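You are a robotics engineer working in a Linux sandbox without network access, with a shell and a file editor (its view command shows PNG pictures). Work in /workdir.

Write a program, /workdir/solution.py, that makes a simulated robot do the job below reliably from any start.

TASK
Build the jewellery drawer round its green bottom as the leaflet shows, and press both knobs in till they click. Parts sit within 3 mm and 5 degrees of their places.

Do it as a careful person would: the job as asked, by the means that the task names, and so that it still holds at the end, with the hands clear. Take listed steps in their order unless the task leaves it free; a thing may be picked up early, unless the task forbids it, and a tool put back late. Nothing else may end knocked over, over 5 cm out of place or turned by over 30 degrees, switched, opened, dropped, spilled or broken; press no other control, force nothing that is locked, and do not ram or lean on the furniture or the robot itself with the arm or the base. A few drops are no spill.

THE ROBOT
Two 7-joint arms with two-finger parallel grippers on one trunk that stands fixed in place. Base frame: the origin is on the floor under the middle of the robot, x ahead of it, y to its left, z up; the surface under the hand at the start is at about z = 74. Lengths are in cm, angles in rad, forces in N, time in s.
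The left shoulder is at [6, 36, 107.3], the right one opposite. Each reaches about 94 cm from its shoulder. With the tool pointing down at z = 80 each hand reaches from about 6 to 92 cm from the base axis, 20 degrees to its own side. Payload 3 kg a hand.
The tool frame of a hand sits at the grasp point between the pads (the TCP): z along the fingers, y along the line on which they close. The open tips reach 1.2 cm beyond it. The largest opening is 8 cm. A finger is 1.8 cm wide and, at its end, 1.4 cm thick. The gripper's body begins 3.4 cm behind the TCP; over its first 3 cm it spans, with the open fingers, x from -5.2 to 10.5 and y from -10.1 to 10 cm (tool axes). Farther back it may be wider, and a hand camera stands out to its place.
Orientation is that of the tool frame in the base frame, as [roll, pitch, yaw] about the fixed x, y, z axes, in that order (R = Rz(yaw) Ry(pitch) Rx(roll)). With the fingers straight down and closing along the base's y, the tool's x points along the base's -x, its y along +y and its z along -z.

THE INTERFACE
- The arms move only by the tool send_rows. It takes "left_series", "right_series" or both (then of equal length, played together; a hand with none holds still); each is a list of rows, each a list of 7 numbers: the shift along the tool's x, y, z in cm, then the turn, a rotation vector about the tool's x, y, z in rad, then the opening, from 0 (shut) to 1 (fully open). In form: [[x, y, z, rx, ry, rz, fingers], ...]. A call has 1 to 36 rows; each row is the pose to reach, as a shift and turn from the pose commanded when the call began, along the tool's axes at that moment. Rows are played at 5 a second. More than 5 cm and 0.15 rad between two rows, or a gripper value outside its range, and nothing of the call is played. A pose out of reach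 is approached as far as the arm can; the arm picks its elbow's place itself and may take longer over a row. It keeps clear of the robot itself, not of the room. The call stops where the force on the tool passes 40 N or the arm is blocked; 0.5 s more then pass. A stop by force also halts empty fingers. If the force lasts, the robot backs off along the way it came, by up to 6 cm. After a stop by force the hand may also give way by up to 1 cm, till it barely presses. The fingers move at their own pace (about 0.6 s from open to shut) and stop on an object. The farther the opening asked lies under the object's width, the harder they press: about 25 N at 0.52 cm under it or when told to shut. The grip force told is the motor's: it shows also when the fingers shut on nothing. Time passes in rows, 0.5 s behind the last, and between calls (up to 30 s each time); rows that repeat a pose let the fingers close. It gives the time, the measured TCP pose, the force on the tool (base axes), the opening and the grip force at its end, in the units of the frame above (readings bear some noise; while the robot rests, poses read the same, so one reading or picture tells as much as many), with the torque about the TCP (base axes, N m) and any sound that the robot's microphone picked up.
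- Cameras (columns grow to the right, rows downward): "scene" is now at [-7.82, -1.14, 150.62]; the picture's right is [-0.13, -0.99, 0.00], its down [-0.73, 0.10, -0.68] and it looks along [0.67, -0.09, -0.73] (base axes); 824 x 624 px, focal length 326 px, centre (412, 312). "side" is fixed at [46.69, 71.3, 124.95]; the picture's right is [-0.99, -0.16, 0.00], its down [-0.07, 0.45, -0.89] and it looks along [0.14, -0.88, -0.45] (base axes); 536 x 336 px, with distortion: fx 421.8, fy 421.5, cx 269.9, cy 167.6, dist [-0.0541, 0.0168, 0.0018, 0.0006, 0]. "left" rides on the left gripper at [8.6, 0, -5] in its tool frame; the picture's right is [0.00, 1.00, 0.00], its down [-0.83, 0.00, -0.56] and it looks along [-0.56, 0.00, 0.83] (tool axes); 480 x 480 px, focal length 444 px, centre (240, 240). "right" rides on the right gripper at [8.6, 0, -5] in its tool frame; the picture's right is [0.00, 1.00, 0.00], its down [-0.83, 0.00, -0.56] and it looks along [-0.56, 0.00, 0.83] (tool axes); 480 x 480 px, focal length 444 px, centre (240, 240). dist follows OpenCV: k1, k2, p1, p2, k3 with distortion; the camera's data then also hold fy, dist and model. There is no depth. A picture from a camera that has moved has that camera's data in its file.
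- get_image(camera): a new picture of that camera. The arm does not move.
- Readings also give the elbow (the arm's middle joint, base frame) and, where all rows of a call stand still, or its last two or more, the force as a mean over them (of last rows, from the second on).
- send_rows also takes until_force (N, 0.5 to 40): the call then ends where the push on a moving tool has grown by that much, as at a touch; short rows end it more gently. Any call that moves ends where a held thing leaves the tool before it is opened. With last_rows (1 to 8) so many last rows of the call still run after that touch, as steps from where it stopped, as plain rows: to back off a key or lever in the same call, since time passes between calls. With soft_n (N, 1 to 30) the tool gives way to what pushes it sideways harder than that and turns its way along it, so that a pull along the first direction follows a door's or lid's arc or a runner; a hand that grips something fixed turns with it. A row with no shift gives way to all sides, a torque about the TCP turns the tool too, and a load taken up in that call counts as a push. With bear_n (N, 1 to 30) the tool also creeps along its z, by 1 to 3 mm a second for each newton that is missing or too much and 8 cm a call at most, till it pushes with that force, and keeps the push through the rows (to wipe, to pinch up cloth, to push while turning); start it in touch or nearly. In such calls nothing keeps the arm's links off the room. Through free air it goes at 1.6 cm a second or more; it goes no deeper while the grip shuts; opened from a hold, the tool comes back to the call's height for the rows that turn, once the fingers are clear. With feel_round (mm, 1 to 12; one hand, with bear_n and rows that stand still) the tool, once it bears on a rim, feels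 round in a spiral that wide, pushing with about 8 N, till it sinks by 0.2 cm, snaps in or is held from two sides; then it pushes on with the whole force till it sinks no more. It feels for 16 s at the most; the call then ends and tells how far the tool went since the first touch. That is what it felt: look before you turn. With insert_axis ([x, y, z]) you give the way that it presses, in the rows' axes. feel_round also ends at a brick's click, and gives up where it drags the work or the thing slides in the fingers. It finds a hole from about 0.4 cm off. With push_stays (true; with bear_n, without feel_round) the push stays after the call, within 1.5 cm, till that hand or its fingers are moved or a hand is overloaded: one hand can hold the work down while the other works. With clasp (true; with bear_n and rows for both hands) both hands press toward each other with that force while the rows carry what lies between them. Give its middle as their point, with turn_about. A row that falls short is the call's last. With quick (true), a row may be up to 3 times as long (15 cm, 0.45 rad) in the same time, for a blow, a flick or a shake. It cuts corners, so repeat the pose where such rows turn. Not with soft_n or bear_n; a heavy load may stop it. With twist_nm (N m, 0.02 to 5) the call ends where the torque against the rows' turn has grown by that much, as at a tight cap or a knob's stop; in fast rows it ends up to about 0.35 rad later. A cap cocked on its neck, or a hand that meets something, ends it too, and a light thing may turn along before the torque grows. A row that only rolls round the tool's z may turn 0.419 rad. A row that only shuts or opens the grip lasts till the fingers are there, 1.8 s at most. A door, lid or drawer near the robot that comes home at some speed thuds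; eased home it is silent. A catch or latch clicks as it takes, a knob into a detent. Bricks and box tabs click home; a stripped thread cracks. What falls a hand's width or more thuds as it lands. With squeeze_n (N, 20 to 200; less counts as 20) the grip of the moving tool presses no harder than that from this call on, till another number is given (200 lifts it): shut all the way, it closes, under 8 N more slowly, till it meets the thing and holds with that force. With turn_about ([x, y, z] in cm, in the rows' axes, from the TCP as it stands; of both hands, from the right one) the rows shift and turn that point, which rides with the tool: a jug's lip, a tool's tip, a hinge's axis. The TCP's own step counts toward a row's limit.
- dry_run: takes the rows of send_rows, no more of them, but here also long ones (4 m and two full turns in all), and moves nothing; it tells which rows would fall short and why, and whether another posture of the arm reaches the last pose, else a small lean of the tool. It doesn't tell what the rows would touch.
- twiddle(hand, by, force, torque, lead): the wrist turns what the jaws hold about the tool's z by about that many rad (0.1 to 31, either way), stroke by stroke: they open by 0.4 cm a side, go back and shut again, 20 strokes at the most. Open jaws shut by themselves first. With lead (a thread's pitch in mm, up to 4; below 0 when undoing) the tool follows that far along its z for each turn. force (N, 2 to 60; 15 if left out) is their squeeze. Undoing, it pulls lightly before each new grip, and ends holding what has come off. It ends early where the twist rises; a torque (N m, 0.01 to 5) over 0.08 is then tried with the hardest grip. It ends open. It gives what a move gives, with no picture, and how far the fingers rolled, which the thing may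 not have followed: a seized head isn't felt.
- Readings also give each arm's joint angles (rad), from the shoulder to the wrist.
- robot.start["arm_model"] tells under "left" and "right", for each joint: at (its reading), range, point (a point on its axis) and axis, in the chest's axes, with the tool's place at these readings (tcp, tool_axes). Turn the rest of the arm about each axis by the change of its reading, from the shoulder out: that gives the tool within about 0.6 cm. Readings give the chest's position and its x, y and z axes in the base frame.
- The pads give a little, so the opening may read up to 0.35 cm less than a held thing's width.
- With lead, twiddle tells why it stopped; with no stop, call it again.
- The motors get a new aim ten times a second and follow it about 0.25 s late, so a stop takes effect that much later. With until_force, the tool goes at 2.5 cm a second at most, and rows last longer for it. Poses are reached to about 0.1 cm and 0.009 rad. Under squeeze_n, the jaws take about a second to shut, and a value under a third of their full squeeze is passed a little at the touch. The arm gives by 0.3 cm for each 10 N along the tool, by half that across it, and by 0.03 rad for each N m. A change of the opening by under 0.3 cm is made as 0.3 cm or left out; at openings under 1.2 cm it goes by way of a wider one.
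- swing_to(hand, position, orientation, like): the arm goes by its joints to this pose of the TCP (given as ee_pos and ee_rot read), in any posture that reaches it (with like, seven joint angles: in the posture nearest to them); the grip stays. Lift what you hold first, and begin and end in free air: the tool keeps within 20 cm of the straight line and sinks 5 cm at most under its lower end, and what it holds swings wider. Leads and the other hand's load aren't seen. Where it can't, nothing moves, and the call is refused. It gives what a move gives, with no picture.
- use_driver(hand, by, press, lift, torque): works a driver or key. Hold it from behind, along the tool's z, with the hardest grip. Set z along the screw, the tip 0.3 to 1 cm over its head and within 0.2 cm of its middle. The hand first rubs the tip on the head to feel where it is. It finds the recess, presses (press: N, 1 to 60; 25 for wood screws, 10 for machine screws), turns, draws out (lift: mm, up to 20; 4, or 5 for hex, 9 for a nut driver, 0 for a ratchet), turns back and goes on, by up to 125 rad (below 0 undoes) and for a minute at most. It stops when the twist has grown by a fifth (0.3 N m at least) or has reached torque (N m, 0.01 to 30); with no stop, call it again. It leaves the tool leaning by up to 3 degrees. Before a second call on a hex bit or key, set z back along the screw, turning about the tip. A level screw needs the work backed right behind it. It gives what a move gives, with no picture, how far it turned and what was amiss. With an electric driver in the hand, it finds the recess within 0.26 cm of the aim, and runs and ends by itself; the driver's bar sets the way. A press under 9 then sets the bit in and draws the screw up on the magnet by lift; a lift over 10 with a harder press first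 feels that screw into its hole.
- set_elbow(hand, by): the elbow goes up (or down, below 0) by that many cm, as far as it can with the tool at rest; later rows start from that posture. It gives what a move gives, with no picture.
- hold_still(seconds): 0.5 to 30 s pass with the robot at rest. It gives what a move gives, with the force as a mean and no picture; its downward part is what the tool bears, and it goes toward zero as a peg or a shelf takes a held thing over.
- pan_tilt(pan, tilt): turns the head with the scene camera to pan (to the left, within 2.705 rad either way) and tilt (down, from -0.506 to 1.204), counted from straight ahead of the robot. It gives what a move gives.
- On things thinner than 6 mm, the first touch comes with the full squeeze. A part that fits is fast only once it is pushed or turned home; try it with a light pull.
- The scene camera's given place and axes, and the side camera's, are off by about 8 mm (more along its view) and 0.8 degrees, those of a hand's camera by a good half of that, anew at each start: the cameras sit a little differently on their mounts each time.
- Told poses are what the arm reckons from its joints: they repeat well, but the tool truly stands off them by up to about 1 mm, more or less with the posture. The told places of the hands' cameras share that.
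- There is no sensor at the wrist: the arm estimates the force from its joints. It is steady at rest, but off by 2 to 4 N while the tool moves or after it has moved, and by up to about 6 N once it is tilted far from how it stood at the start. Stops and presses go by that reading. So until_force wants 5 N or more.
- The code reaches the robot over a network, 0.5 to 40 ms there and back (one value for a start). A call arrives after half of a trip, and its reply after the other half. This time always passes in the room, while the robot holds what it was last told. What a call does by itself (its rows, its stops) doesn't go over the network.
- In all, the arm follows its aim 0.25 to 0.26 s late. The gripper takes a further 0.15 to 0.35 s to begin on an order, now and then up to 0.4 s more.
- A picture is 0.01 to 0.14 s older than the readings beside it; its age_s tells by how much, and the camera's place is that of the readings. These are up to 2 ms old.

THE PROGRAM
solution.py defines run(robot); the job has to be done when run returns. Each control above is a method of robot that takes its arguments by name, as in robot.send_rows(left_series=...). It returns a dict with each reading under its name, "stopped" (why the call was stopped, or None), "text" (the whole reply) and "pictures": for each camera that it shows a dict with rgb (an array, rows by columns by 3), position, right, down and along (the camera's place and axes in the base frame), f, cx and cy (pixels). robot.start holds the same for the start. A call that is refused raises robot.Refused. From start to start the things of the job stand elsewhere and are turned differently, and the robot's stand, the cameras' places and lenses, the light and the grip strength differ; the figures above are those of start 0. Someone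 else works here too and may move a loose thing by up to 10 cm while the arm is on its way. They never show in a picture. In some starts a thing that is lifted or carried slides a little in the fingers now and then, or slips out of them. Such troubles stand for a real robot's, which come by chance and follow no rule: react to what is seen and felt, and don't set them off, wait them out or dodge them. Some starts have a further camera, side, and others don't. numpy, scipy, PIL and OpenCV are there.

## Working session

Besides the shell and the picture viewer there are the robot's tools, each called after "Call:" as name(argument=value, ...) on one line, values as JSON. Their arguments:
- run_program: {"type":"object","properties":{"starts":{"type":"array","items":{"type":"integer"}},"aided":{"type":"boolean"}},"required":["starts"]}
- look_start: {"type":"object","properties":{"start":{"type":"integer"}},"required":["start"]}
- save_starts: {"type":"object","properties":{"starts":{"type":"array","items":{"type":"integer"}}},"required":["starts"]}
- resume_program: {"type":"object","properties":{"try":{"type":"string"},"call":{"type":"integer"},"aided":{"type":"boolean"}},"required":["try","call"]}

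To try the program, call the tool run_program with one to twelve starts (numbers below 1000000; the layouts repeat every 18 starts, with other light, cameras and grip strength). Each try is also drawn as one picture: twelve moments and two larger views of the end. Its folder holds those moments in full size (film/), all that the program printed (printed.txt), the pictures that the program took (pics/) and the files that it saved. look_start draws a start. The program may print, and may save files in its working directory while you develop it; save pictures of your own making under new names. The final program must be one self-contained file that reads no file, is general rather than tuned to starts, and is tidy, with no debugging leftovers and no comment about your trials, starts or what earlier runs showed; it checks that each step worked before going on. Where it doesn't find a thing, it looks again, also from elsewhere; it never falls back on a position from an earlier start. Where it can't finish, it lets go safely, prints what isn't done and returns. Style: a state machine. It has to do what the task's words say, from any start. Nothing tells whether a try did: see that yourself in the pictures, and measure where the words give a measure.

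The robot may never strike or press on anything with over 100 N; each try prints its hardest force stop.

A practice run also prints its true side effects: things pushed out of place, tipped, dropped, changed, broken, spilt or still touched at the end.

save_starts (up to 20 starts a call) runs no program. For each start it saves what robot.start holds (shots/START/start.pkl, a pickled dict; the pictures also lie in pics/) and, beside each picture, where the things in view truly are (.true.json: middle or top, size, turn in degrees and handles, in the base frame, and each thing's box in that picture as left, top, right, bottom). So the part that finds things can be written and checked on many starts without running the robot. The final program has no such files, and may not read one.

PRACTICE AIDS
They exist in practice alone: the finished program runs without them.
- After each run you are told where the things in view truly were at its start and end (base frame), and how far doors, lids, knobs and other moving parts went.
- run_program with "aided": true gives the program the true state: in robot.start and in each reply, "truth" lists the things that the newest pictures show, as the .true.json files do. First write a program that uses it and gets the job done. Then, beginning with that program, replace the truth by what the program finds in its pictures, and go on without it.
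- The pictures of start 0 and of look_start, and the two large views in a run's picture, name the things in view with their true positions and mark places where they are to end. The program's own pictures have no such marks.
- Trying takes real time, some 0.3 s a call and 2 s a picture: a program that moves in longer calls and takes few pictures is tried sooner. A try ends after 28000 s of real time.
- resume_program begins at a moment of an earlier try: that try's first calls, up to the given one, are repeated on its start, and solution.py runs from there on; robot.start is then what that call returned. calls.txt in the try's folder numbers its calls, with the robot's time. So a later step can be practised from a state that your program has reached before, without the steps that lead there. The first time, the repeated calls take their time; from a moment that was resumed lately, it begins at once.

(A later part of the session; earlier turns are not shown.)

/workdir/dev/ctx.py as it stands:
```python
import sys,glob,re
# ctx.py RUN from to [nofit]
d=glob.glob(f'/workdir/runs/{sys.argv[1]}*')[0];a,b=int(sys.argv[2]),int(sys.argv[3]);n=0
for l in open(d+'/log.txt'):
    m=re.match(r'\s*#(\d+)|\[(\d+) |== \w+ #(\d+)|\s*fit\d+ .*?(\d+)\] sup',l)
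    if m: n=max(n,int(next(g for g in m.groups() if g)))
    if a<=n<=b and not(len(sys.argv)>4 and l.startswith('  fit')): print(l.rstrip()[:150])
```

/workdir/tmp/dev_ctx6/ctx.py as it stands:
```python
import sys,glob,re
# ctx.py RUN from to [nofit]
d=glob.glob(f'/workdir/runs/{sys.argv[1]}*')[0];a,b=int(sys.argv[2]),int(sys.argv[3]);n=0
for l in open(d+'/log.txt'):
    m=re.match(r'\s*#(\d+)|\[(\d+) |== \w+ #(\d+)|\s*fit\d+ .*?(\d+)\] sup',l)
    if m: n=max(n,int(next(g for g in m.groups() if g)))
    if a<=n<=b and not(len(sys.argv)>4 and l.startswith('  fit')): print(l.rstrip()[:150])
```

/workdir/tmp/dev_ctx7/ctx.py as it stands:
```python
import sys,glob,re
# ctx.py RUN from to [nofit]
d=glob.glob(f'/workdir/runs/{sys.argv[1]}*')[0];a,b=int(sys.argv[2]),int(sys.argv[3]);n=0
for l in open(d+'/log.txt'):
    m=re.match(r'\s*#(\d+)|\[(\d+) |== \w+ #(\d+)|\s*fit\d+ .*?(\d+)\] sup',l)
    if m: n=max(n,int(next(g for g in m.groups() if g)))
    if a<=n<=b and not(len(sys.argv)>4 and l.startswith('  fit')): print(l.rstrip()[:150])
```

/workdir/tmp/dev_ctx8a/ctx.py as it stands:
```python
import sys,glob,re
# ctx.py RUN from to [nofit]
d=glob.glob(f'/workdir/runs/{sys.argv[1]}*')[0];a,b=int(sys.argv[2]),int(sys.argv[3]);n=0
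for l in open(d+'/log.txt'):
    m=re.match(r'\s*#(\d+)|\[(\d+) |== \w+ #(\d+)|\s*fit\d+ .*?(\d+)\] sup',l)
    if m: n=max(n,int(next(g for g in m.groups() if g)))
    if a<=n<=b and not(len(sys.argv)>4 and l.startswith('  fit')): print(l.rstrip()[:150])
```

```bash
cd /workdir && export OMP_NUM_THREADS=1 OPENBLAS_NUM_THREADS=1 && python3 dev/ctx.py 026_start78 0 1221 nofit | grep "^==" | head -150
```

```text
== survey #0
== plan #46
== slide_bottom #46
== check #60
== plan #66
== pick #67 ('face', 'right', 'face', 'lean 0.00', 'width 1.6 open 3.0', '')
== approach #76
== align #80
== lower #87
== let_go #91
== check #93
== plan #100
== pick #101 ('left side', 'left', 'left side', 'lean 0.00', 'width 1.0 open 2.4', '')
== approach #111
== align #114
== lower #121
== let_go #135
== check #137
== plan #144
== pick #145 ('right side', 'left', 'right side', 'lean 0.00', 'width 1.0 open 2.4', '')
== approach #154
== align #157
== lower #163
== let_go #177
== check #179
== plan #186
== pick #187 ('end', 'right', 'end', 'lean 0.00', 'width 1.0 open 2.4', '')
== approach #197
== align #200
== lower #207
== let_go #221
== check #223
== plan #230
== pick #231 ('long divider', 'right', 'long divider', 'lean 0.00', 'width 0.6 open 2.0', '')
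== approach #240
== align #243
== lower #247
== let_go #259
== check #261
== plan #268
== pick #269 ('short divider', 'left', 'left divider', 'lean 0.00', 'width 0.6 open 2.0', '')
== approach #281
== align #284
== lower #287
== let_go #299
== check #301
== plan #308
== pick #309 ('short divider', 'left', 'right divider', 'lean 0.00', 'width 0.6 open 2.0', '')
== approach #319
== align #322
== lower #327
== let_go #339
== check #341
== plan #348
== pick #349 ('roll', 'right', 'back roll', 'lean 0.00', 'width 1.8 open 3.2', '')
== approach #361
== align #364
== lower #369
== let_go #374
== check #376
== plan #383
== pick #384 ('roll', 'right', 'middle roll', 'lean 0.00', 'width 1.8 open 3.2', '')
== approach #393
== align #396
== lower #400
== let_go #405
== check #407
== plan #414
== pick #415 ('roll', 'right', 'front roll', 'lean 0.00', 'width 5.7 open 7.1', '')
== approach #424
== align #427
== lower #434
== let_go #438
== check #440
== press_home #447
== check #452
== plan #459
== pick #460 ('pillow', 'right', 'pillow', 'lean 0.30', 'width 2.6 open 4.0', '')
== approach #469
== align #472
== lower #476
== let_go #482
== check #484
== plan #491
== pick #492 ('cover', 'right', 'front cover', 'lean 0.00', 'width 6.6 open 8.0', '')
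== approach #502
== align #505
== lower #509
== let_go #513
== check #515
== plan #522
== pick #523 ('cover', 'right', None, 'lean 0.00', 'width 5.5 open 6.9', '')
== set_down #533
== let_go #538
== plan #547
== pick #548 ('cover', 'right', 'back cover', 'lean 0.00', 'width 6.6 open 8.0', '')
== approach #557
== align #560
== lower #567
== let_go #571
== check #573
== plan #580
== pick #581 ('knob', 'right', None, 'lean 0.85', 'width 1.3 open 2.7', '')
== approach #591
== align #595
== lower #599
== let_go #600
== plan #602
== pick #603 ('knob', 'right', 'front knob', 'lean 0.00', 'width 1.3 open 2.7', '')
== approach #613
== align #616
== lower #623
== snap_in #626
== let_go #627
== check #629
== plan #636
== pick #637 ('knob', 'right', None, 'lean 0.00', 'width 1.3 open 2.7', '')
== set_down #649
== let_go #654
== plan #663
== pick #664 ('knob', 'right', None, 'lean 0.00', 'width 1.3 open 2.7', '')
== set_down #674
== let_go #679
== plan #688
== pick #689 ('knob', 'right', None, 'lean 0.00', 'width 1.3 open 2.7', '')
== set_down #698
== let_go #703
== plan #712
== pick #713 ('knob', 'right', None, 'lean 0.00', 'width 1.3 open 2.7', '')
== set_down #722
== let_go #727
== plan #736
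== pick #737 ('knob', 'right', None, 'lean 0.00', 'width 1.3 open 2.7', '')
== set_down #746
== let_go #751
== plan #760
== pick #761 ('knob', 'right', None, 'lean 0.00', 'width 1.3 open 2.7', '')
== set_down #770
== let_go #775
== plan #784
== pick #785 ('knob', 'right', None, 'lean 0.00', 'width 1.3 open 2.7', '')
== set_down #794
== let_go #799
== plan #808
== pick #809 ('knob', 'right', None, 'lean 0.00', 'width 1.3 open 2.7', '')
== set_down #818
== let_go #823
== plan #832
== pick #833 ('knob', 'right', None, 'lean 0.00', 'width 1.3 open 2.7', '')
== set_down #842
```

```bash
cd /workdir && cat dev/p5_job.py
```

```text
# ---------------------------------------------------------------------------------------- the job

class State(enum.Enum):
    """The states of the job; each names the method of Job that carries it out."""
    SURVEY = "survey"
    REVIEW = "review"
    SEARCH = "search"
    PLAN = "plan"
    SLIDE_BOTTOM = "slide_bottom"
    DRAW_OUT = "draw_out"
    PICK = "pick"
    HOLD_OUT = "hold_out"
    SET_DOWN = "set_down"
    APPROACH = "approach"
    ALIGN = "align"
    LOWER = "lower"
    SNAP_IN = "snap_in"
    BACK_OUT = "back_out"
    LET_GO = "let_go"
    PRESS_HOME = "press_home"
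    CHECK = "check"
    PUT_BACK = "put_back"
    RELEASE = "release"
    FINISH = "finish"
    DONE = "done"


class Job:
    """The state machine. Each state returns the next one, or raises Trouble and leaves that to recover."""

    ROUNDS, TROUBLES = 24, 10  # what one step of the leaflet may take at the most
    NUDGES = ((0, 0), (0, 0), (0.08, 0), (-0.08, 0), (0, 0.08), (0, -0.08))

    def __init__(self, robot):
        self.arms = [Arm(robot, "left"), Arm(robot, "right")]
        self.fixed, self.loose, self.built = [], [], {}
        self.missing, self.stuck, self.pending = [], [], []
        self.mat = self.site = self.move = self.doubtful = None
        self.approved, self.clicked, self.proud = set(), set(), {}
        self.rounds, self.troubles, self.overviews = collections.Counter(), collections.Counter(), 0

    def run(self, state=State.SURVEY):
        while state is not State.DONE:
            try:
                state = getattr(self, state.value)()
            except Exception as trouble:
                state = self.recover(state, trouble)
        undone = [step.name for step in STEPS if not self.done(step)]
        print("Not done: " + ", ".join(undone) if undone else "The drawer is built and both knobs have clicked.")

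    @property
    def arm(self):
        """The working arm."""
        return self.arms[0]

    @property
    def holder(self):
        """The arm that holds something, if one does."""
        return next((arm for arm in self.arms if arm.load), None)

    @property
    def scene(self):
        things = [*self.fixed, *self.loose, *self.built.values()]
        hands = [arm.hand() for arm in self.arms[1:] if arm.load]
        return [thing for thing in things if thing not in self.missing] + hands

    @property
    def step(self):
        """The first step of the leaflet whose part is not in the drawer."""
        return next((step for step in STEPS if step.name not in self.built), None)

    @property
    def task(self):
        return self.step.name if self.step else "last check"

    @property
    def bottom(self):
        return self.built["bottom"]

    @property
    def stand(self):
        return next(thing for thing in self.fixed if thing.kind == "stand")

    @property
    def unracked(self):
        """The loose things that do not stand in a rack."""
        racks = [thing for thing in self.fixed if thing.kind == "rack"]
        return [thing for thing in self.loose if room(thing.corners, racks) > -0.2 or not thing.upright]

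    def done(self, step):
        return step.name in self.approved and (step.kind != "knob" or step.name in self.clicked)

    def others(self, thing):
        return [other for other in self.scene if other is not thing]

    # -- getting about

    def use(self, arm):
        """Makes an arm the working one, with the other out of the way unless it holds something out."""
        if arm is not self.arm:
            if not self.arm.load:
                self.travel(self.arm.rest)
            self.arms.reverse()
        return arm

    def partner(self, arm):
        return self.arms[arm is self.arm]

    def travel(self, goal, opening=8.0):
        """Takes the working hand up, across and down to a pose; empty fingers are set once they are clear."""
        arm = self.arm
        opening = arm.opening if arm.load else opening
        route = plan_route(arm, goal, arm.gap if arm.load else opening, self.others(arm.load and arm.load.thing))
        if apart(arm.aim, route[0])[0] > 0.1:
            arm.go(route[0], stride=1.5, dwell=0)
        arm.opening = opening
        low = apart(route[-2], goal)[0] > 0.1
        arm.go(*route[1:-1], stride=3.0 if arm.load else 4.0, dwell=0 if low else 2)
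        if low:
            arm.go(goal, stride=1.2, dwell=2)

    def untwist(self):
        """Sets an arm right whose elbow has wandered far to one side."""
        for arm in list(self.arms):
            if abs(arm.joints[2]) > 1.0 and not arm.load:
                self.travel(self.use(arm).rest)
                arm.untwist()

    def views_of(self, target, distance, count):
        """Pictures of a point from some sides, by the working arm if it gets there; none if it is out of reach."""
        self.untwist()
        options = []
        for arm in self.arms:
            if not options or len(options[0][1]) < count:
                poses = vantages(arm, self.partner(arm), target, distance, self.scene)
                options.append((arm, list(itertools.islice(poses, count))))
        arm, poses = max(options, key=lambda option: len(option[1]))
        views = []
        for pose in poses:
            self.use(arm)
            self.travel(pose)
            views.append(arm.look())
        return views

    def close_views(self, thing, count):
        return self.views_of(thing.middle, 20 + 0.55 * thing.shape.size.max(), count)

    def overview(self):
        """Pictures of the whole table by both hands, from above all that stands on it; each time from other places."""
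        dx, dy, twist = ((0, 0, 0), (-3, 4, 0.3), (-2, -3, -0.3))[self.overviews % 3]
        self.overviews += 1
        views = []
        for arm in self.arms:
            arm.move(shift(z=max(105 - arm.pose[2, 3], 0)) @ arm.aim)
            arm.opening = 5.0
            arm.go(arm.rest)
        for arm in self.arms:
            for x, y, distance, yaw, slant in (
                    (45, 33, 39.5, 0, 0), (62, 33, 39.5, 0, 0.1), (82, 33, 42, 0, 0.42), (80, 10, 42.5, 0, 0.46),
                    (62, 10, 40, 0, 0.15), (45, 10, 39.5, 0, 0), (56, 8, 41, -1.3, 0.2), (64, 5, 44, -2.4, 0.5),
                    (72, 15, 44, -0.6, 0.55), (66, 28, 42, 1.0, 0.3)):
                target = (x + dx, (y + dy) * arm.side, TABLE)
                arm.move(arm.aiming(target, distance, (yaw + twist * (not yaw)) * arm.side, slant), dwell=2)
                views.append(arm.look())
            arm.go(arm.rest)
        return views

    # -- states: finding things

    def survey(self):
        """Calibrates the hand cameras and finds the whole kit."""
        views = self.overview()
        for arm in self.arms:
            own = [view for view in views if view.arm is arm]
            arm.mount = mean_pose([inverse(view.tool) @ view.told for view in own])
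            calibrate(arm, own)
        self.take_stock(Finder(views))
        return State.PLAN

    def take_stock(self, finder):
        found, racks = [], []
        for kinds, count, stance in KIT:
            left = list(kinds)
            for _ in range(count):
                thing, merit = finder.find(left, stance, found + racks)
                if merit < 0.2 / self.overviews:
                    raise Trouble(f"a {left[0]} is not in sight")
                found.append(thing)
                if len(left) > 1:
                    left.remove(thing.kind)
            for members, height in RACKS:
                if kinds[0] == members[-1]:
                    racks.append(rack_under([thing for thing in found if thing.kind in members], height))
        for thing in found:
            thing.home = thing.pose
        self.mat = finder.area
        self.fixed = racks + [thing for thing in found if thing.kind in ("leaflet", "stand")]
        self.loose = [thing for thing in found if thing.kind in HOLDS]
        self.built = {"bottom": next(thing for thing in found if thing.kind == "bottom")}
        self.bottom.pose = self.bottom.pose @ spin(Z, np.pi * (self.bottom.pose[0, 1] < 0))

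    def review(self):
        """Looks over the whole table for things that are no longer where they were."""
        views = self.overview()
        for thing in self.loose:
            if thing not in self.missing and refit(replace(thing), views, self.others(thing), 0.1).support < 0.35:
                self.missing.append(thing)
        return State.PLAN

    def search(self):
        """Looks for a missing thing round its last place and then all over the table, and goes close to make sure."""
        thing, scene = self.missing[0], self.scene
        last = settled(thing.shape, thing.pose, scene)
        area = region([*self.mat.corners[:, :2], *(thing.middle[:2] + ring(11))])
        for wide in (False, True):
            views = self.overview() if wide else self.views_of([*thing.middle[:2], TABLE], 36, 3)
            places = []
            for pose in Finder(views, area, scene).sightings(thing.kind) + [last]:
                place = carry(pose, thing.shape.middle)
                near = any(norm((place - arm.shoulder)[:2]) < 92 for arm in self.arms)
                if near and len(places) < 3 and all(norm(place - earlier) > 5 for earlier in places):
                    places.append(place)
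                    finder = Finder(self.close_views(replace(thing, pose=pose), 3), area, scene)
                    poses, berths = ([pose for pose in group if norm(carry(pose, thing.shape.middle) - place) < 5]
                                     for group in ([last] + finder.sightings(thing.kind), self.berths(thing)))
                    match, support = finder.match(thing.kind, poses[:10], berths)
                    if support > 0.5 - 0.02 * self.troubles[self.task]:
                        return self.found_again(thing, match)
        raise Trouble(f"the {thing.kind} is not in sight")

    def berths(self, thing):
        """The places that are made for a thing: in its rack, in the stand and in the drawer."""
        poses = [thing.home]
        if thing.kind == "knob":
            poses += [self.stand.pose @ hole for hole in HOLES]
        if self.step and self.step.kind == thing.kind:
            poses.append(guided_pose(self.step, self.built))
        return poses

    def found_again(self, thing, match):
        """Takes note of where a thing is; one that has come to rest in its seat counts as built in."""
        print(f"found the {thing.kind} at {match.middle.round(1)}")
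        self.missing.remove(thing)
        if norm(match.middle - thing.middle) > 1:
            thing.failures.clear()
            self.stuck.clear()
        if thing is not self.bottom:
            thing.pose, thing.steady = match.pose, match.steady
            step = self.step
            if (step and step.kind == thing.kind and thing.upright and misfit(step, thing, self.built) < 0.9
                    and abs(thing.pose[2, 3] - TABLE - step.place[2]) < 0.3):
                self.build_in(step, thing)
                return State.CHECK
            return State.PLAN
        ahead = thing.pose[:3, 1] if len(self.built) > 1 else X
        motion = match.pose @ spin(Z, np.pi * (match.pose[:3, 1] @ ahead < 0)) @ inverse(thing.pose)
        for part in self.built.values():
            part.pose = motion @ part.pose
        self.site = None
        self.approved.clear()
        self.pending = [State.CHECK, State.REVIEW]
        return State.PLAN

    def build_in(self, step, thing):
        self.loose.remove(thing)
        self.built[step.name] = thing
        thing.pose, thing.steady = shift(z=TABLE + step.place[2] - thing.pose[2, 3]) @ level(thing.pose), True

    def track(self, thing, views, reach):
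        """Measures a resting thing anew, and makes sure that it is there."""
        start, lenience = thing.pose, 0.85 ** len(thing.failures)
        fit = refit(thing, views, self.scene, reach)
        if fit.support < 0.42 * lenience or (thing.steady and fit.weakest < 0.25 * lenience):
            thing.pose = start
            raise Lost(thing, "is not where it was")

    # -- states: deciding what comes next

    def plan(self):
        """Chooses between searching, clearing the site, sliding the bottom and the leaflet's next step."""
        step = self.step
        self.rounds[self.task] += 1
        if self.rounds[self.task] > self.ROUNDS or self.troubles[self.task] > self.TROUBLES:
            return State.FINISH
        if self.holder:
            self.use(self.partner(self.holder))
            if not self.begin(self.moves_from_hand(step)):
                raise Trouble("the other hand cannot take the part over")
            return State.PICK
        self.untwist()
        if self.missing:
            return State.SEARCH
        if self.pending:
            return self.pending.pop()
        if step is None:
            return State.FINISH
        free = self.unracked
        if len(self.built) == 1 and "bottom" not in self.approved:
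            return self.clear_site(free)
        self.site = self.bottom.pose
        obstacles = in_the_way(free, self.site, self.site)
        if len(self.built) == 1:
            obstacles += [thing for thing in free if hemmed_in(thing, self.site, self.fixed, self.arms)]
        things = sorted((thing for thing in self.loose if thing.kind == step.kind), key=lambda thing: (
            len(thing.failures) // 3, thing not in obstacles, not thing.upright, norm(thing.middle - self.site[:3, 3])))
        moves = itertools.chain(
            *[self.moves_aside(thing, self.arms) for thing in obstacles if thing not in things],
            *[self.moves_onward(thing, step, self.arms) for thing in things],
            *[self.moves_to_hand(thing) for thing in things],
            *[self.moves_aside(thing, self.arms, step) for thing in things])
        return State.PICK if self.begin(moves) else State.DRAW_OUT

    def clear_site(self, free):
        """Chooses the site and takes away what is in the way; if that cannot be done, it chooses another."""
        if self.site is None:
            movable = [thing for thing in free if thing not in self.stuck]
            self.site = plan_site(self.bottom, movable, self.fixed + self.stuck, self.arms)
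        obstacles = in_the_way(free, self.bottom.pose, self.site)
        if not obstacles:
            return State.SLIDE_BOTTOM
        if self.begin(itertools.chain(*[self.moves_aside(thing, self.arms) for thing in obstacles])):
            return State.PICK
        self.site, self.stuck = None, self.stuck + obstacles
        raise Trouble("the site cannot be cleared")

    def begin(self, moves):
        """Takes the first of the moves that its arm can make; tells whether there is one."""
        for move in itertools.islice(untried_first(moves), 60):
            pick, place = move.grip.on(move.thing), move.seat.locate() @ move.grip.tool
            goals = [pick @ shift(z=-9), pick, shift(z=move.seat.entry + 5) @ place, shift(z=move.seat.release) @ place]
< truncated lines 333-474 >
...t(thing, "is not free for the fingers")
            arm.move(shift(z=max(short, 0) + 0.08) @ tool, dwell=2)
        arm.grip(0, squeeze_n=25 if thing.shape.colour == "red" else 60)
        if not -0.4 < arm.gap - grip.width < 0.25:
            gap = arm.gap
            arm.grip(grip.opening)
            raise Lost(thing, f"is not in the fingers, which have shut to {gap:.1f} cm")
        giver, origin = self.arms[1], thing.pose
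        if giver.load:
            origin = None
            giver.grip(8)
            giver.go(giver.aim @ shift(z=-8), giver.rest)
        arm.load = Load(thing, grip, origin, arm.look(), self.scene)
        arm.go(shift(z=1.2) @ arm.aim, stride=0.3, dwell=0)
        return State.HOLD_OUT if seat.offer else State.APPROACH if seat.anchors else State.SET_DOWN

    def hold_out(self):
        """Holds a board upright in the air."""
        arm, load = self.arm, self.arm.load
        self.travel(self.move.seat.locate() @ inverse(load.pose))
        if load.watch(arm.look(), self.scene):
            self.travel(self.move.seat.locate() @ inverse(load.pose))
        load.thing.pose, load.thing.steady = arm.pose @ load.pose, False
        return State.PLAN

    def set_down(self):
        """Lowers the held thing onto a free spot till it touches; a board that has swung is pressed level."""
        arm, load, seat = self.arm, self.arm.load, self.move.seat
        load.watch(arm.look(), self.scene)
        tool, corners = seat.locate() @ inverse(load.first), load.thing.shape.corners
        sag = carry(tool @ load.first, corners)[:, 2].min() - carry(tool @ load.pose, corners)[:, 2].min()
        self.travel(shift(z=seat.entry + max(sag, 0)) @ tool)
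        if arm.feel(shift(z=-0.4) @ tool, force=6) and load.size > 10 and arm.pose[2, 3] > tool[2, 3] + 0.2:
            arm.feel(shift(z=-0.3) @ tool, force=14)
        if arm.pose[2, 3] > tool[2, 3] + 0.9:
            raise Trouble(f"something is in the way of the {load.thing.kind}")
        return State.LET_GO

    # -- states: fitting a part

    def seat_tool(self, height):
        """The tool's pose with the held thing at a height over its seat, on its way in."""
        step, load, place = self.move.seat.step, self.arm.load, self.move.seat.locate()
        aside = self.NUDGES[self.move.attempt] + (read_off(step.dodge, height) if step else np.zeros(2))
        ahead, down = read_off(step.dip, height) if step else (0, 0)
        far = unit((place @ self.move.grip.tool)[:3, 0] * [-1, -1, 0])
        offset = height * Z + self.bottom.pose[:3, :2] @ aside + ahead * far
        return nudged(place, np.r_[offset, 2 * down / load.size * np.cross(Z, far)], place[:3, 3]) @ inverse(load.pose)

    def height(self):
        """How far the held thing is over its seat."""
        return (self.arm.pose @ self.arm.load.pose - self.move.seat.locate())[2, 3]

    def sight_in(self):
        """Measures the held thing, and the seat's anchors in a new picture and the first."""
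        load, anchors = self.arm.load, self.move.seat.anchors
        views = self.move.views = self.move.views[:1] + [self.arm.look()]
        load.watch(views[-1], self.scene)
        for view in views:
            view.load = Thing(load.thing.kind, view.tool @ load.pose)
        fit = Fit(anchors, views, resting(0.12, 0.004, 0.07), self.others(load.thing)).ground()
        if fit.support < 0.3:
            fit.undo()
            if fit.count > 40:
                raise Trouble(f"the place for the {load.thing.kind} is not where it was")

    def approach(self):
        """Carries the part over its seat and looks at both."""
        self.travel(self.seat_tool(self.move.seat.entry + 5))
        self.move.views = []
        self.sight_in()
        return State.ALIGN

    def align(self):
        """Looks again from close by and brings the part exactly over its seat."""
        arm, seat = self.arm, self.move.seat
        arm.go(self.seat_tool(seat.entry + 0.9), stride=0.8, dwell=2)
        self.sight_in()
        if hand_room(self.seat_tool(seat.release), arm.gap, self.others(self.move.thing)) < -0.5:
            raise Trouble(f"the {self.move.thing.kind} sits too far askew in the fingers")
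        arm.settle(self.seat_tool(seat.entry + 0.4), carry(arm.load.pose, self.move.thing.shape.bounds.corners))
        return State.LOWER

    def lower(self):
        """Lowers the part by feel, watching that it does not swing in the fingers."""
        arm, move, seat = self.arm, self.move, self.move.seat
        arm.clicks, last, swung = 0, seat.release or -0.4, False
        heights = np.linspace(seat.entry + 0.4, last, 2 + int((seat.entry - last) / 0.9))
        for upper, height in zip(heights, heights[1:]):
            arm.trim()
            touched = arm.feel(*map(self.seat_tool, np.linspace(upper, height, 2 + int((upper - height) / 0.18))[1:]))
            if arm.load.size > 10 or (seat.step and (touched or height == last)):
                swung = arm.load.watch(arm.look(), self.scene, drops=()) and self.askew() > 0.2
            if touched or swung:
                break
        if swung:
            return State.BACK_OUT
        if seat.step and move.thing.kind == "knob":
            return State.SNAP_IN if self.height() < 0.36 + 0.04 * move.attempt else State.BACK_OUT
        if seat.step and not seat.release:
            self.push_down(seat.step)
        return State.LET_GO if self.height() < seat.release + 0.45 else State.BACK_OUT

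    def askew(self):
        """How far the held thing's ends or edges lie off their places, apart from its height."""
        corners = carry(self.arm.load.pose, self.move.thing.shape.bounds.corners)
        return norm(carry(self.arm.pose, corners) - carry(self.seat_tool(self.height()), corners)).max()

    def push_down(self, step):
        """Seats a board that stands a little high: off the bottom's rim if it may rest on that, else by a push."""
        arm, outward = self.arm, self.bottom.pose[:3, :2] @ step.outward
        if 0.1 < self.height() < 1.7:
            arm.feel(self.seat_tool(-0.9), force=14, stride=0.1)
        if 0.3 < self.height() < 0.8 and outward.any():
            arm.move(pose_of(0.3 * outward) @ arm.aim, stride=0.1)
            arm.feel(pose_of(0.3 * outward) @ self.seat_tool(-0.6), force=10, stride=0.1)
            arm.feel(self.seat_tool(self.height()), force=8, stride=0.1)

    def snap_in(self):
        """Presses the held knob in till it clicks."""
        arm = self.arm
        for force in (20, 30):
            if not arm.clicks:
                arm.press(force)
        if arm.clicks:
            self.clicked.add(self.move.seat.step.name)
        return State.LET_GO if arm.clicks or self.height() < 0.3 else State.BACK_OUT

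    def back_out(self):
        """Lifts a part that is caught on its way in, for another try."""
        arm, move = self.arm, self.move
        print(f"the {move.thing.kind} is caught {self.height():.2f} cm over its seat")
        arm.go(shift(z=move.seat.entry + 0.7 - self.height()) @ arm.aim, stride=0.4, dwell=0)
        if move.attempt + 1 == len(self.NUDGES):
            raise Trouble(f"the {move.thing.kind} does not go in")
        move.attempt += 1
        return State.ALIGN

    def let_go(self):
        """Opens the fingers and lifts the hand clear."""
        arm, thing, seat = self.arm, self.move.thing, self.move.seat
        thing.pose, thing.steady = seat.locate() @ seat.rests, True
        if seat.step:
            self.build_in(seat.step, thing)
        arm.grip(arm.gap + (0.55 if seat.anchors else 1.0))
        arm.go(shift(z=max(2.5, TABLE + 6.6 - arm.aim[2, 3])) @ arm.aim, stride=0.6, dwell=0)
        if not seat.step:
            if not seat.anchors and thing not in self.missing:
                self.track(thing, self.close_views(thing, 2), 0.3)
            return State.PLAN
        self.doubtful = seat.step
        return State.PRESS_HOME if thing.kind == "pull" or (thing.kind == "knob" and not arm.clicks) else State.CHECK

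    def press_home(self):
        """Presses a part down with the shut fingertips, and feels how high it stands."""
        step = self.doubtful
        part, pose = self.built[step.name], guided_pose(step, self.built)
        size, force = part.shape.size, {"pull": 20, "knob": 30, "roll": 7, "pillow": 7}.get(step.kind, 14)
        along = np.eye(3)[size[:2].argmax()] * size[:2].max()
        self.proud[step.name] = 0.0
        for share in (-0.3, 0.3) if norm(along) > 6 else (0,):
            top = share * along + part.shape.high[2] * Z
            points = carry(pose, [top + [u, v, 0] for u, v in ((0, 0), (0, 0.4), (0, -0.4), (0.4, 0), (-0.4, 0))])
            touch = plan_touch(points, 0.0, np.zeros(3), yaw_of(pose), self.arms, self.others(part))
            if touch:
                arm, tool = touch
                self.use(arm).grip(0, squeeze_n=20)
                self.travel(shift(z=max(step.entry, 2) + 0.6) @ tool, 0.0)
                arm.clicks = 0
                arm.feel(shift(z=-0.6) @ tool, force=6)
                if force > 7:
                    arm.press(force)
                self.proud[step.name] = max(self.proud[step.name], arm.pose[2, 3] - tool[2, 3])
                if arm.clicks:
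                    self.clicked.add(step.name)
                arm.go(shift(z=2) @ arm.aim, stride=0.5, dwell=0)
        return State.CHECK

    # -- states: checking

    def check(self):
        """Looks at the drawer; presses down a part that stands high, and takes out one that is not in its place."""
        views = self.views_of(self.bottom.middle + 2 * Z, 27, 2)
        for reach in (0.2, 1.0):
            whole = Fit(list(self.built.values()), views, resting(reach, 0.06 * reach, 0.08), self.scene)
            if whole.support > 0.35:
                break
            whole.undo()
        else:
            raise Lost(self.bottom, "is not where it was")
        if "end" not in self.built:
            Fit([self.bottom], views, resting(0.12, 0.008, 1e-4), self.scene)
        flaws = [(step, self.flaw(step, views)) for step in STEPS if step.name in self.built]
        whole.ground()
        for step, flaw in reversed(flaws):
            if not flaw:
                self.approved.add(step.name)
                continue
            print(f"the {step.name} {flaw}")
            self.approved.discard(step.name)
            if flaw == "stands high" and step.name not in self.proud:
                self.doubtful = step
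                return State.PRESS_HOME
            if not any(mate[0] == step.name for later in STEPS if later.name in self.built for mate in later.mates):
                self.take_out(step)
        return State.PLAN

    def flaw(self, step, views):
        """Measures a built-in part, and tells what is wrong with it, if anything."""
        part, scene = self.built[step.name], self.others(self.built[step.name])
        size = part.shape.size.max()
        if step.kind.endswith("divider") and "front cover" in self.built:
            return None
        if step.name in self.approved and "end" in self.built:
            glance = Fit([replace(part)], views, resting(0.04, 0.05 / size, 0.03), scene)
            if glance.support > 0.25 or glance.count < 60:
                return None
        seated = Fit([part], views, resting(0.12, 0.15 / size, 1e-4), scene)
        probe = replace(part, steady=False)
        free = refit(probe, views, scene, 0.25)
        rise = (probe.corners - part.corners)[:, 2].max()
        off = inverse(guided_pose(step, self.built)) @ drawer_frame(step.name, part, self.bottom.pose) @ PLACES[step.name]  # DEV
        LOG.write(f"  FLAW {step.name}: off {off[:3, 3].round(2)} turned {yaw_of(off):.3f} support {seated.support:.2f} free {free.support:.2f} rise {rise:.2f} proud {self.proud.get(step.name)}\n")  # DEV
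        if step.name in self.clicked:
            return None
        if step.kind == "knob" and step.name not in self.proud:
            return "stands high"
        if free.support > seated.support + 0.12 and rise > 0.25 and self.proud.get(step.name, 1) > 0.3:
            return "stands high"
        if seated.support < 0.25:
            return "is not in its place"
        if misfit(step, part, self.built) > 1:
            return "sits askew"
        return None

    def take_out(self, step):
        """Counts a part as loose again; it is looked for and then fitted anew."""
        part = self.built.pop(step.name)
        self.loose.append(part)
        self.missing.append(part)
        self.proud.pop(step.name, None)
        self.troubles[step.name] += 1

    # -- states: trouble and the end

    def recover(self, state, trouble):
        """Tells the state that follows a trouble."""
        print(f"{state.value}: {trouble}")
        self.troubles[self.task] += 1
        count = self.troubles[self.task]
        if isinstance(trouble, Lost) and trouble.thing not in self.missing:
            self.missing.append(trouble.thing)
        if state in (State.PICK, State.HOLD_OUT, State.APPROACH, State.ALIGN, State.LOWER, State.BACK_OUT):
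            self.move.thing.failures.append((self.move.arm, self.move.grip))
        self.pending = [State.CHECK] + [State.REVIEW] * (count % 2 == 0) if self.built else []
        if state in (State.FINISH, State.RELEASE) and count > self.TROUBLES:
            return State.DONE
        if self.holder:
            return State.RELEASE if state is State.PUT_BACK or count > self.TROUBLES else State.PUT_BACK
        if count > self.TROUBLES:
            return State.FINISH
        return State.PLAN if self.built else State.SURVEY

    def put_back(self):
        """Chooses where the held thing is set down after a trouble: where it came from, or on a free spot."""
        arm = self.use(self.holder)
        load, origin = arm.load, arm.load.origin
        arm.load.origin, load.thing.pose = None, arm.pose @ load.pose
        if origin is not None:
            self.move = Move(load.thing, arm, load.grip, Seat(lambda: origin))
        else:
            self.move = next(self.moves_aside(load.thing, [arm], grips=[replace(load.grip, skew=None)]), None)
        return State.SET_DOWN if self.move else State.RELEASE

    def release(self):
        """Lets the held thing straight down till it touches, and opens the fingers."""
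        arm = self.use(self.holder)
        load = arm.load
        arm.feel(shift(z=TABLE - arm.aim[2, 3]) @ arm.aim, force=6, stride=0.4)
        load.thing.pose = arm.pose @ load.pose
        arm.grip(arm.gap + 1.5)
        arm.move(shift(z=7) @ arm.aim, stride=0.6)
        raise Lost(load.thing, "has been let go")

    def finish(self):
        """Takes both hands clear."""
        if self.holder:
            return State.PUT_BACK
        for arm in self.arms:
            arm.move(shift(z=max(TABLE + 14 - arm.aim[2, 3], 0)) @ arm.aim, stride=1.5)
        for arm in list(self.arms):
            self.travel(self.use(arm).rest)
        return State.DONE


def run(robot):
    Job(robot).run()
```

```bash
cd /workdir && sed -n 328,478p dev/p5_job.py
```

```text
    def begin(self, moves):
        """Takes the first of the moves that its arm can make; tells whether there is one."""
        for move in itertools.islice(untried_first(moves), 60):
            pick, place = move.grip.on(move.thing), move.seat.locate() @ move.grip.tool
            goals = [pick @ shift(z=-9), pick, shift(z=move.seat.entry + 5) @ place, shift(z=move.seat.release) @ place]
            if move.arm.reaches(self.partner(move.arm), *goals):
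                self.move = move
                return True
        return False

    def moves_onward(self, thing, step, arms):
        """Moves that take an upright part into the drawer, or a lying knob into the stand."""
        scene = self.others(thing)
        if thing.upright:
            count = LIKE_TURNED.get(step.kind, 1)
            seats = [Seat(lambda turn=turn: guided_pose(step, self.built) @ spin(Z, turn), list(self.built.values()),
                          step.entry, step.release, step)
                     for turn in np.arange(count) * 2 * np.pi / count]
            yield from plan_moves(thing, upright_grips(step.kind, step.hold), seats, arms, scene)
        elif thing.kind == "knob" and abs(thing.pose[2, 2]) < 0.3:
            thing.pose = thing.pose @ spin(Z, np.arctan2(-thing.pose[2, 1], -thing.pose[2, 0]))
            for leans, askew in (((0.85, 0.75), 0.1), ((-0.5,), 0.12), ((0.65, -0.4), 0.22)):
                moves = plan_moves(thing, knob_grips(leans), self.stand_seats(askew), arms, scene)
                yield from itertools.islice(moves, 8)

    def stand_seats(self, lean):
        """The free holes of the stand, for a knob that comes leaning toward the upright hand."""
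        stand, askew = self.stand, shift(z=0.45) @ spin(Y, lean) @ shift(z=-0.45)
        return [Seat(lambda pose=hole @ spin(Z, turn) @ askew: stand.pose @ pose, [stand], 0.7, 0.28,
                     rests=inverse(askew))
                for hole in HOLES if room(carry(stand.pose @ hole, [[0, 0, 1.4]]), self.loose) > 1
                for turn in np.arange(12) * np.pi / 6]

    def moves_to_hand(self, thing):
        """Moves that take a lying board by its edges and hold it out upright for the other hand."""
        if thing.shape.size.max() < 10 or abs(thing.pose[2, 2]) > 0.7:
            return
        scene, length = self.others(thing), thing.shape.size.argmax()
        grips = [grip for grip in square_grips(thing) if abs(grip.tool[2, 1]) > 0.99
                 and abs(grip.tool[length, 3] - HOLDS[thing.kind][0][0][length]) > 5.9]
        for grip in usable(thing, with_skews(thing, grips), self.arms, scene):
            for arm in self.arms:
                tools = [shift(x, y * arm.side, 92) @ spin(X, arm.side * np.pi / 2) @ spin(Z, roll)
                         for x, y, roll in itertools.product((58, 50, 66), (0, 12, -12), (0, np.pi))]
                seats = [Seat(lambda pose=tool @ inverse(grip.tool): pose, offer=True,
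                              cost=-0.1 * min(norm(tool[:2, 3] - self.site[:2, 3]), 20))
                         for tool in tools if (tool @ inverse(grip.tool))[2, 2] > 0]
                yield from itertools.islice(plan_moves(thing, [grip], seats, [arm], scene), 3)

    def moves_from_hand(self, step):
        """Moves by which the free hand takes over the board that the other holds out."""
        thing = self.holder.load.thing
        if step and thing.kind == step.kind:
            yield from self.moves_onward(thing, step, [self.arm])
        yield from self.moves_aside(thing, [self.arm], grips=list(upright_grips(thing.kind, 0)))

    def moves_aside(self, thing, arms, step=None, grips=None):
        """Moves that lay a thing on a free spot: more upright if that can be, and so that a step can go on."""
        scene = self.others(thing)
        sites = [Thing("site", pose, BUILDING_SITE) for pose in (self.site, self.bottom.pose) if pose is not None]
        options = stances(thing.kind)
        present = max(options, key=lambda stance: stance[2, :3] @ thing.pose[2, :3])
        for stance in [stance for stance in options if stance[2, 2] > present[2, 2] + 0.3] + [present]:
            places = free_places(thing, stance, self.mat, scene + sites, arms)
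            landed = [replace(grip, landing=landing(thing.shape, grip, stance))
                      for grip in grips or square_grips(thing)]
            landed = [grip for grip in landed if grip.landing is not None]
            if not grips:
                landed = [grip for grip in with_skews(thing, landed)
                          if grip.square or grip.width < 3 or stance is present]
            for grip in usable(thing, landed, arms, scene):
                seats = [Seat(lambda pose=place @ grip.landing: pose, rests=inverse(grip.landing) @ stance, cost=cost)
                         for cost, place in places]
                moves = itertools.islice(plan_moves(thing, [grip], seats, arms, scene), 60)
                yield from itertools.islice((move for move in moves if not step or stance is not options[0]
                                             or self.leads_on(thing, move.seat.locate() @ move.seat.rests, step)), 5)

    def leads_on(self, thing, pose, step):
        """Whether a step could go on if a thing lay at a pose."""
        before, thing.pose = thing.pose, pose
        move = next(self.moves_onward(thing, step, self.arms), None)
        thing.pose = before
        return move is not None

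    # -- states: moving things

    def slide_bottom(self):
        """Draws the bottom to the site under the fingertips, stroke by stroke."""
        bottom = self.bottom
        for stroke in range(16):
            self.track(bottom, self.views_of(bottom.middle, 30, 1), 0.7 if stroke else 0.3)
            if off_site(bottom.pose, self.site) < 0.7:
                self.site = bottom.pose
                self.approved.add("bottom")
                return State.CHECK
            scene = self.others(bottom)
            touches = ((plan_touch([point], 3.0, way, yaw_of(bottom.pose), self.arms, scene), way, pose)
                       for point, way, pose in plan_strokes(bottom, self.site, scene))
            touch, way, pose = next((option for option in touches if option[0]), (None, None, None))
            if not touch:
                break
            self.drag(bottom, touch, 3.0, way, wrap(yaw_of(pose) - yaw_of(bottom.pose)))
            bottom.pose = pose
        self.site = None
        raise Trouble("the bottom does not get to its site")

    def draw_out(self):
        """Draws the next part, which the fingers cannot get round, into the open."""
        for thing in self.unracked:
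            if thing.kind == self.step.kind and thing.corners[:, 2].min() < TABLE + 0.4:
                for touch, way in plan_drags(thing, self.mat, self.arms, self.others(thing)):
                    self.drag(thing, touch, 0.0, way)
                    thing.pose = pose_of(way) @ thing.pose
                    self.track(thing, self.close_views(thing, 2), 0.5)
                    return State.PLAN
        raise Trouble(f"the hands find no way to move the {self.step.kind}")

    def drag(self, thing, touch, opening, way, turn=0.0):
        """Presses the fingertips on a thing and takes it along."""
        arm, tool = touch
        self.use(arm)
        self.travel(shift(z=1.2) @ tool, opening)
        if not arm.feel(shift(z=-0.6) @ tool, force=6):
            raise Lost(thing, "is not under the fingers")
        arm.move(shift(z=-0.35) @ arm.aim, stride=0.1)
        arm.move(nudged(arm.aim, np.r_[way, turn * Z], arm.aim[:3, 3]), stride=0.4)
        arm.go(shift(z=1.5) @ arm.aim, stride=0.4)

    def pick(self):
        """Goes in on a thing by the hand's camera and grips it."""
        thing, grip, seat = self.move.thing, self.move.grip, self.move.seat
        arm, planned = self.use(self.move.arm), thing.middle
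        self.travel(grip.on(thing) @ shift(z=-9))
        first = arm.look()
        self.track(thing, [first], 0.25)
        if norm(thing.middle - planned) > 0.5:
            return State.PLAN
        arm.opening = grip.opening
        arm.go(grip.on(thing) @ shift(z=-3.2), stride=1.2, dwell=3)
        self.track(thing, [first, arm.look()], 0.08)
        tool = grip.on(thing)
        arm.settle(tool @ shift(z=-2.2), np.zeros((1, 3)), 0.09)
        if arm.feel(tool, force=8, stride=0.3):
            short = arm.pose[2, 3] - tool[2, 3]
            if short > 0.3:
                arm.go(arm.aim @ shift(z=-3), stride=1)
                raise Lost(thing, "is not free for the fingers")
            arm.move(shift(z=max(short, 0) + 0.08) @ tool, dwell=2)
        arm.grip(0, squeeze_n=25 if thing.shape.colour == "red" else 60)
        if not -0.4 < arm.gap - grip.width < 0.25:
            gap = arm.gap
```

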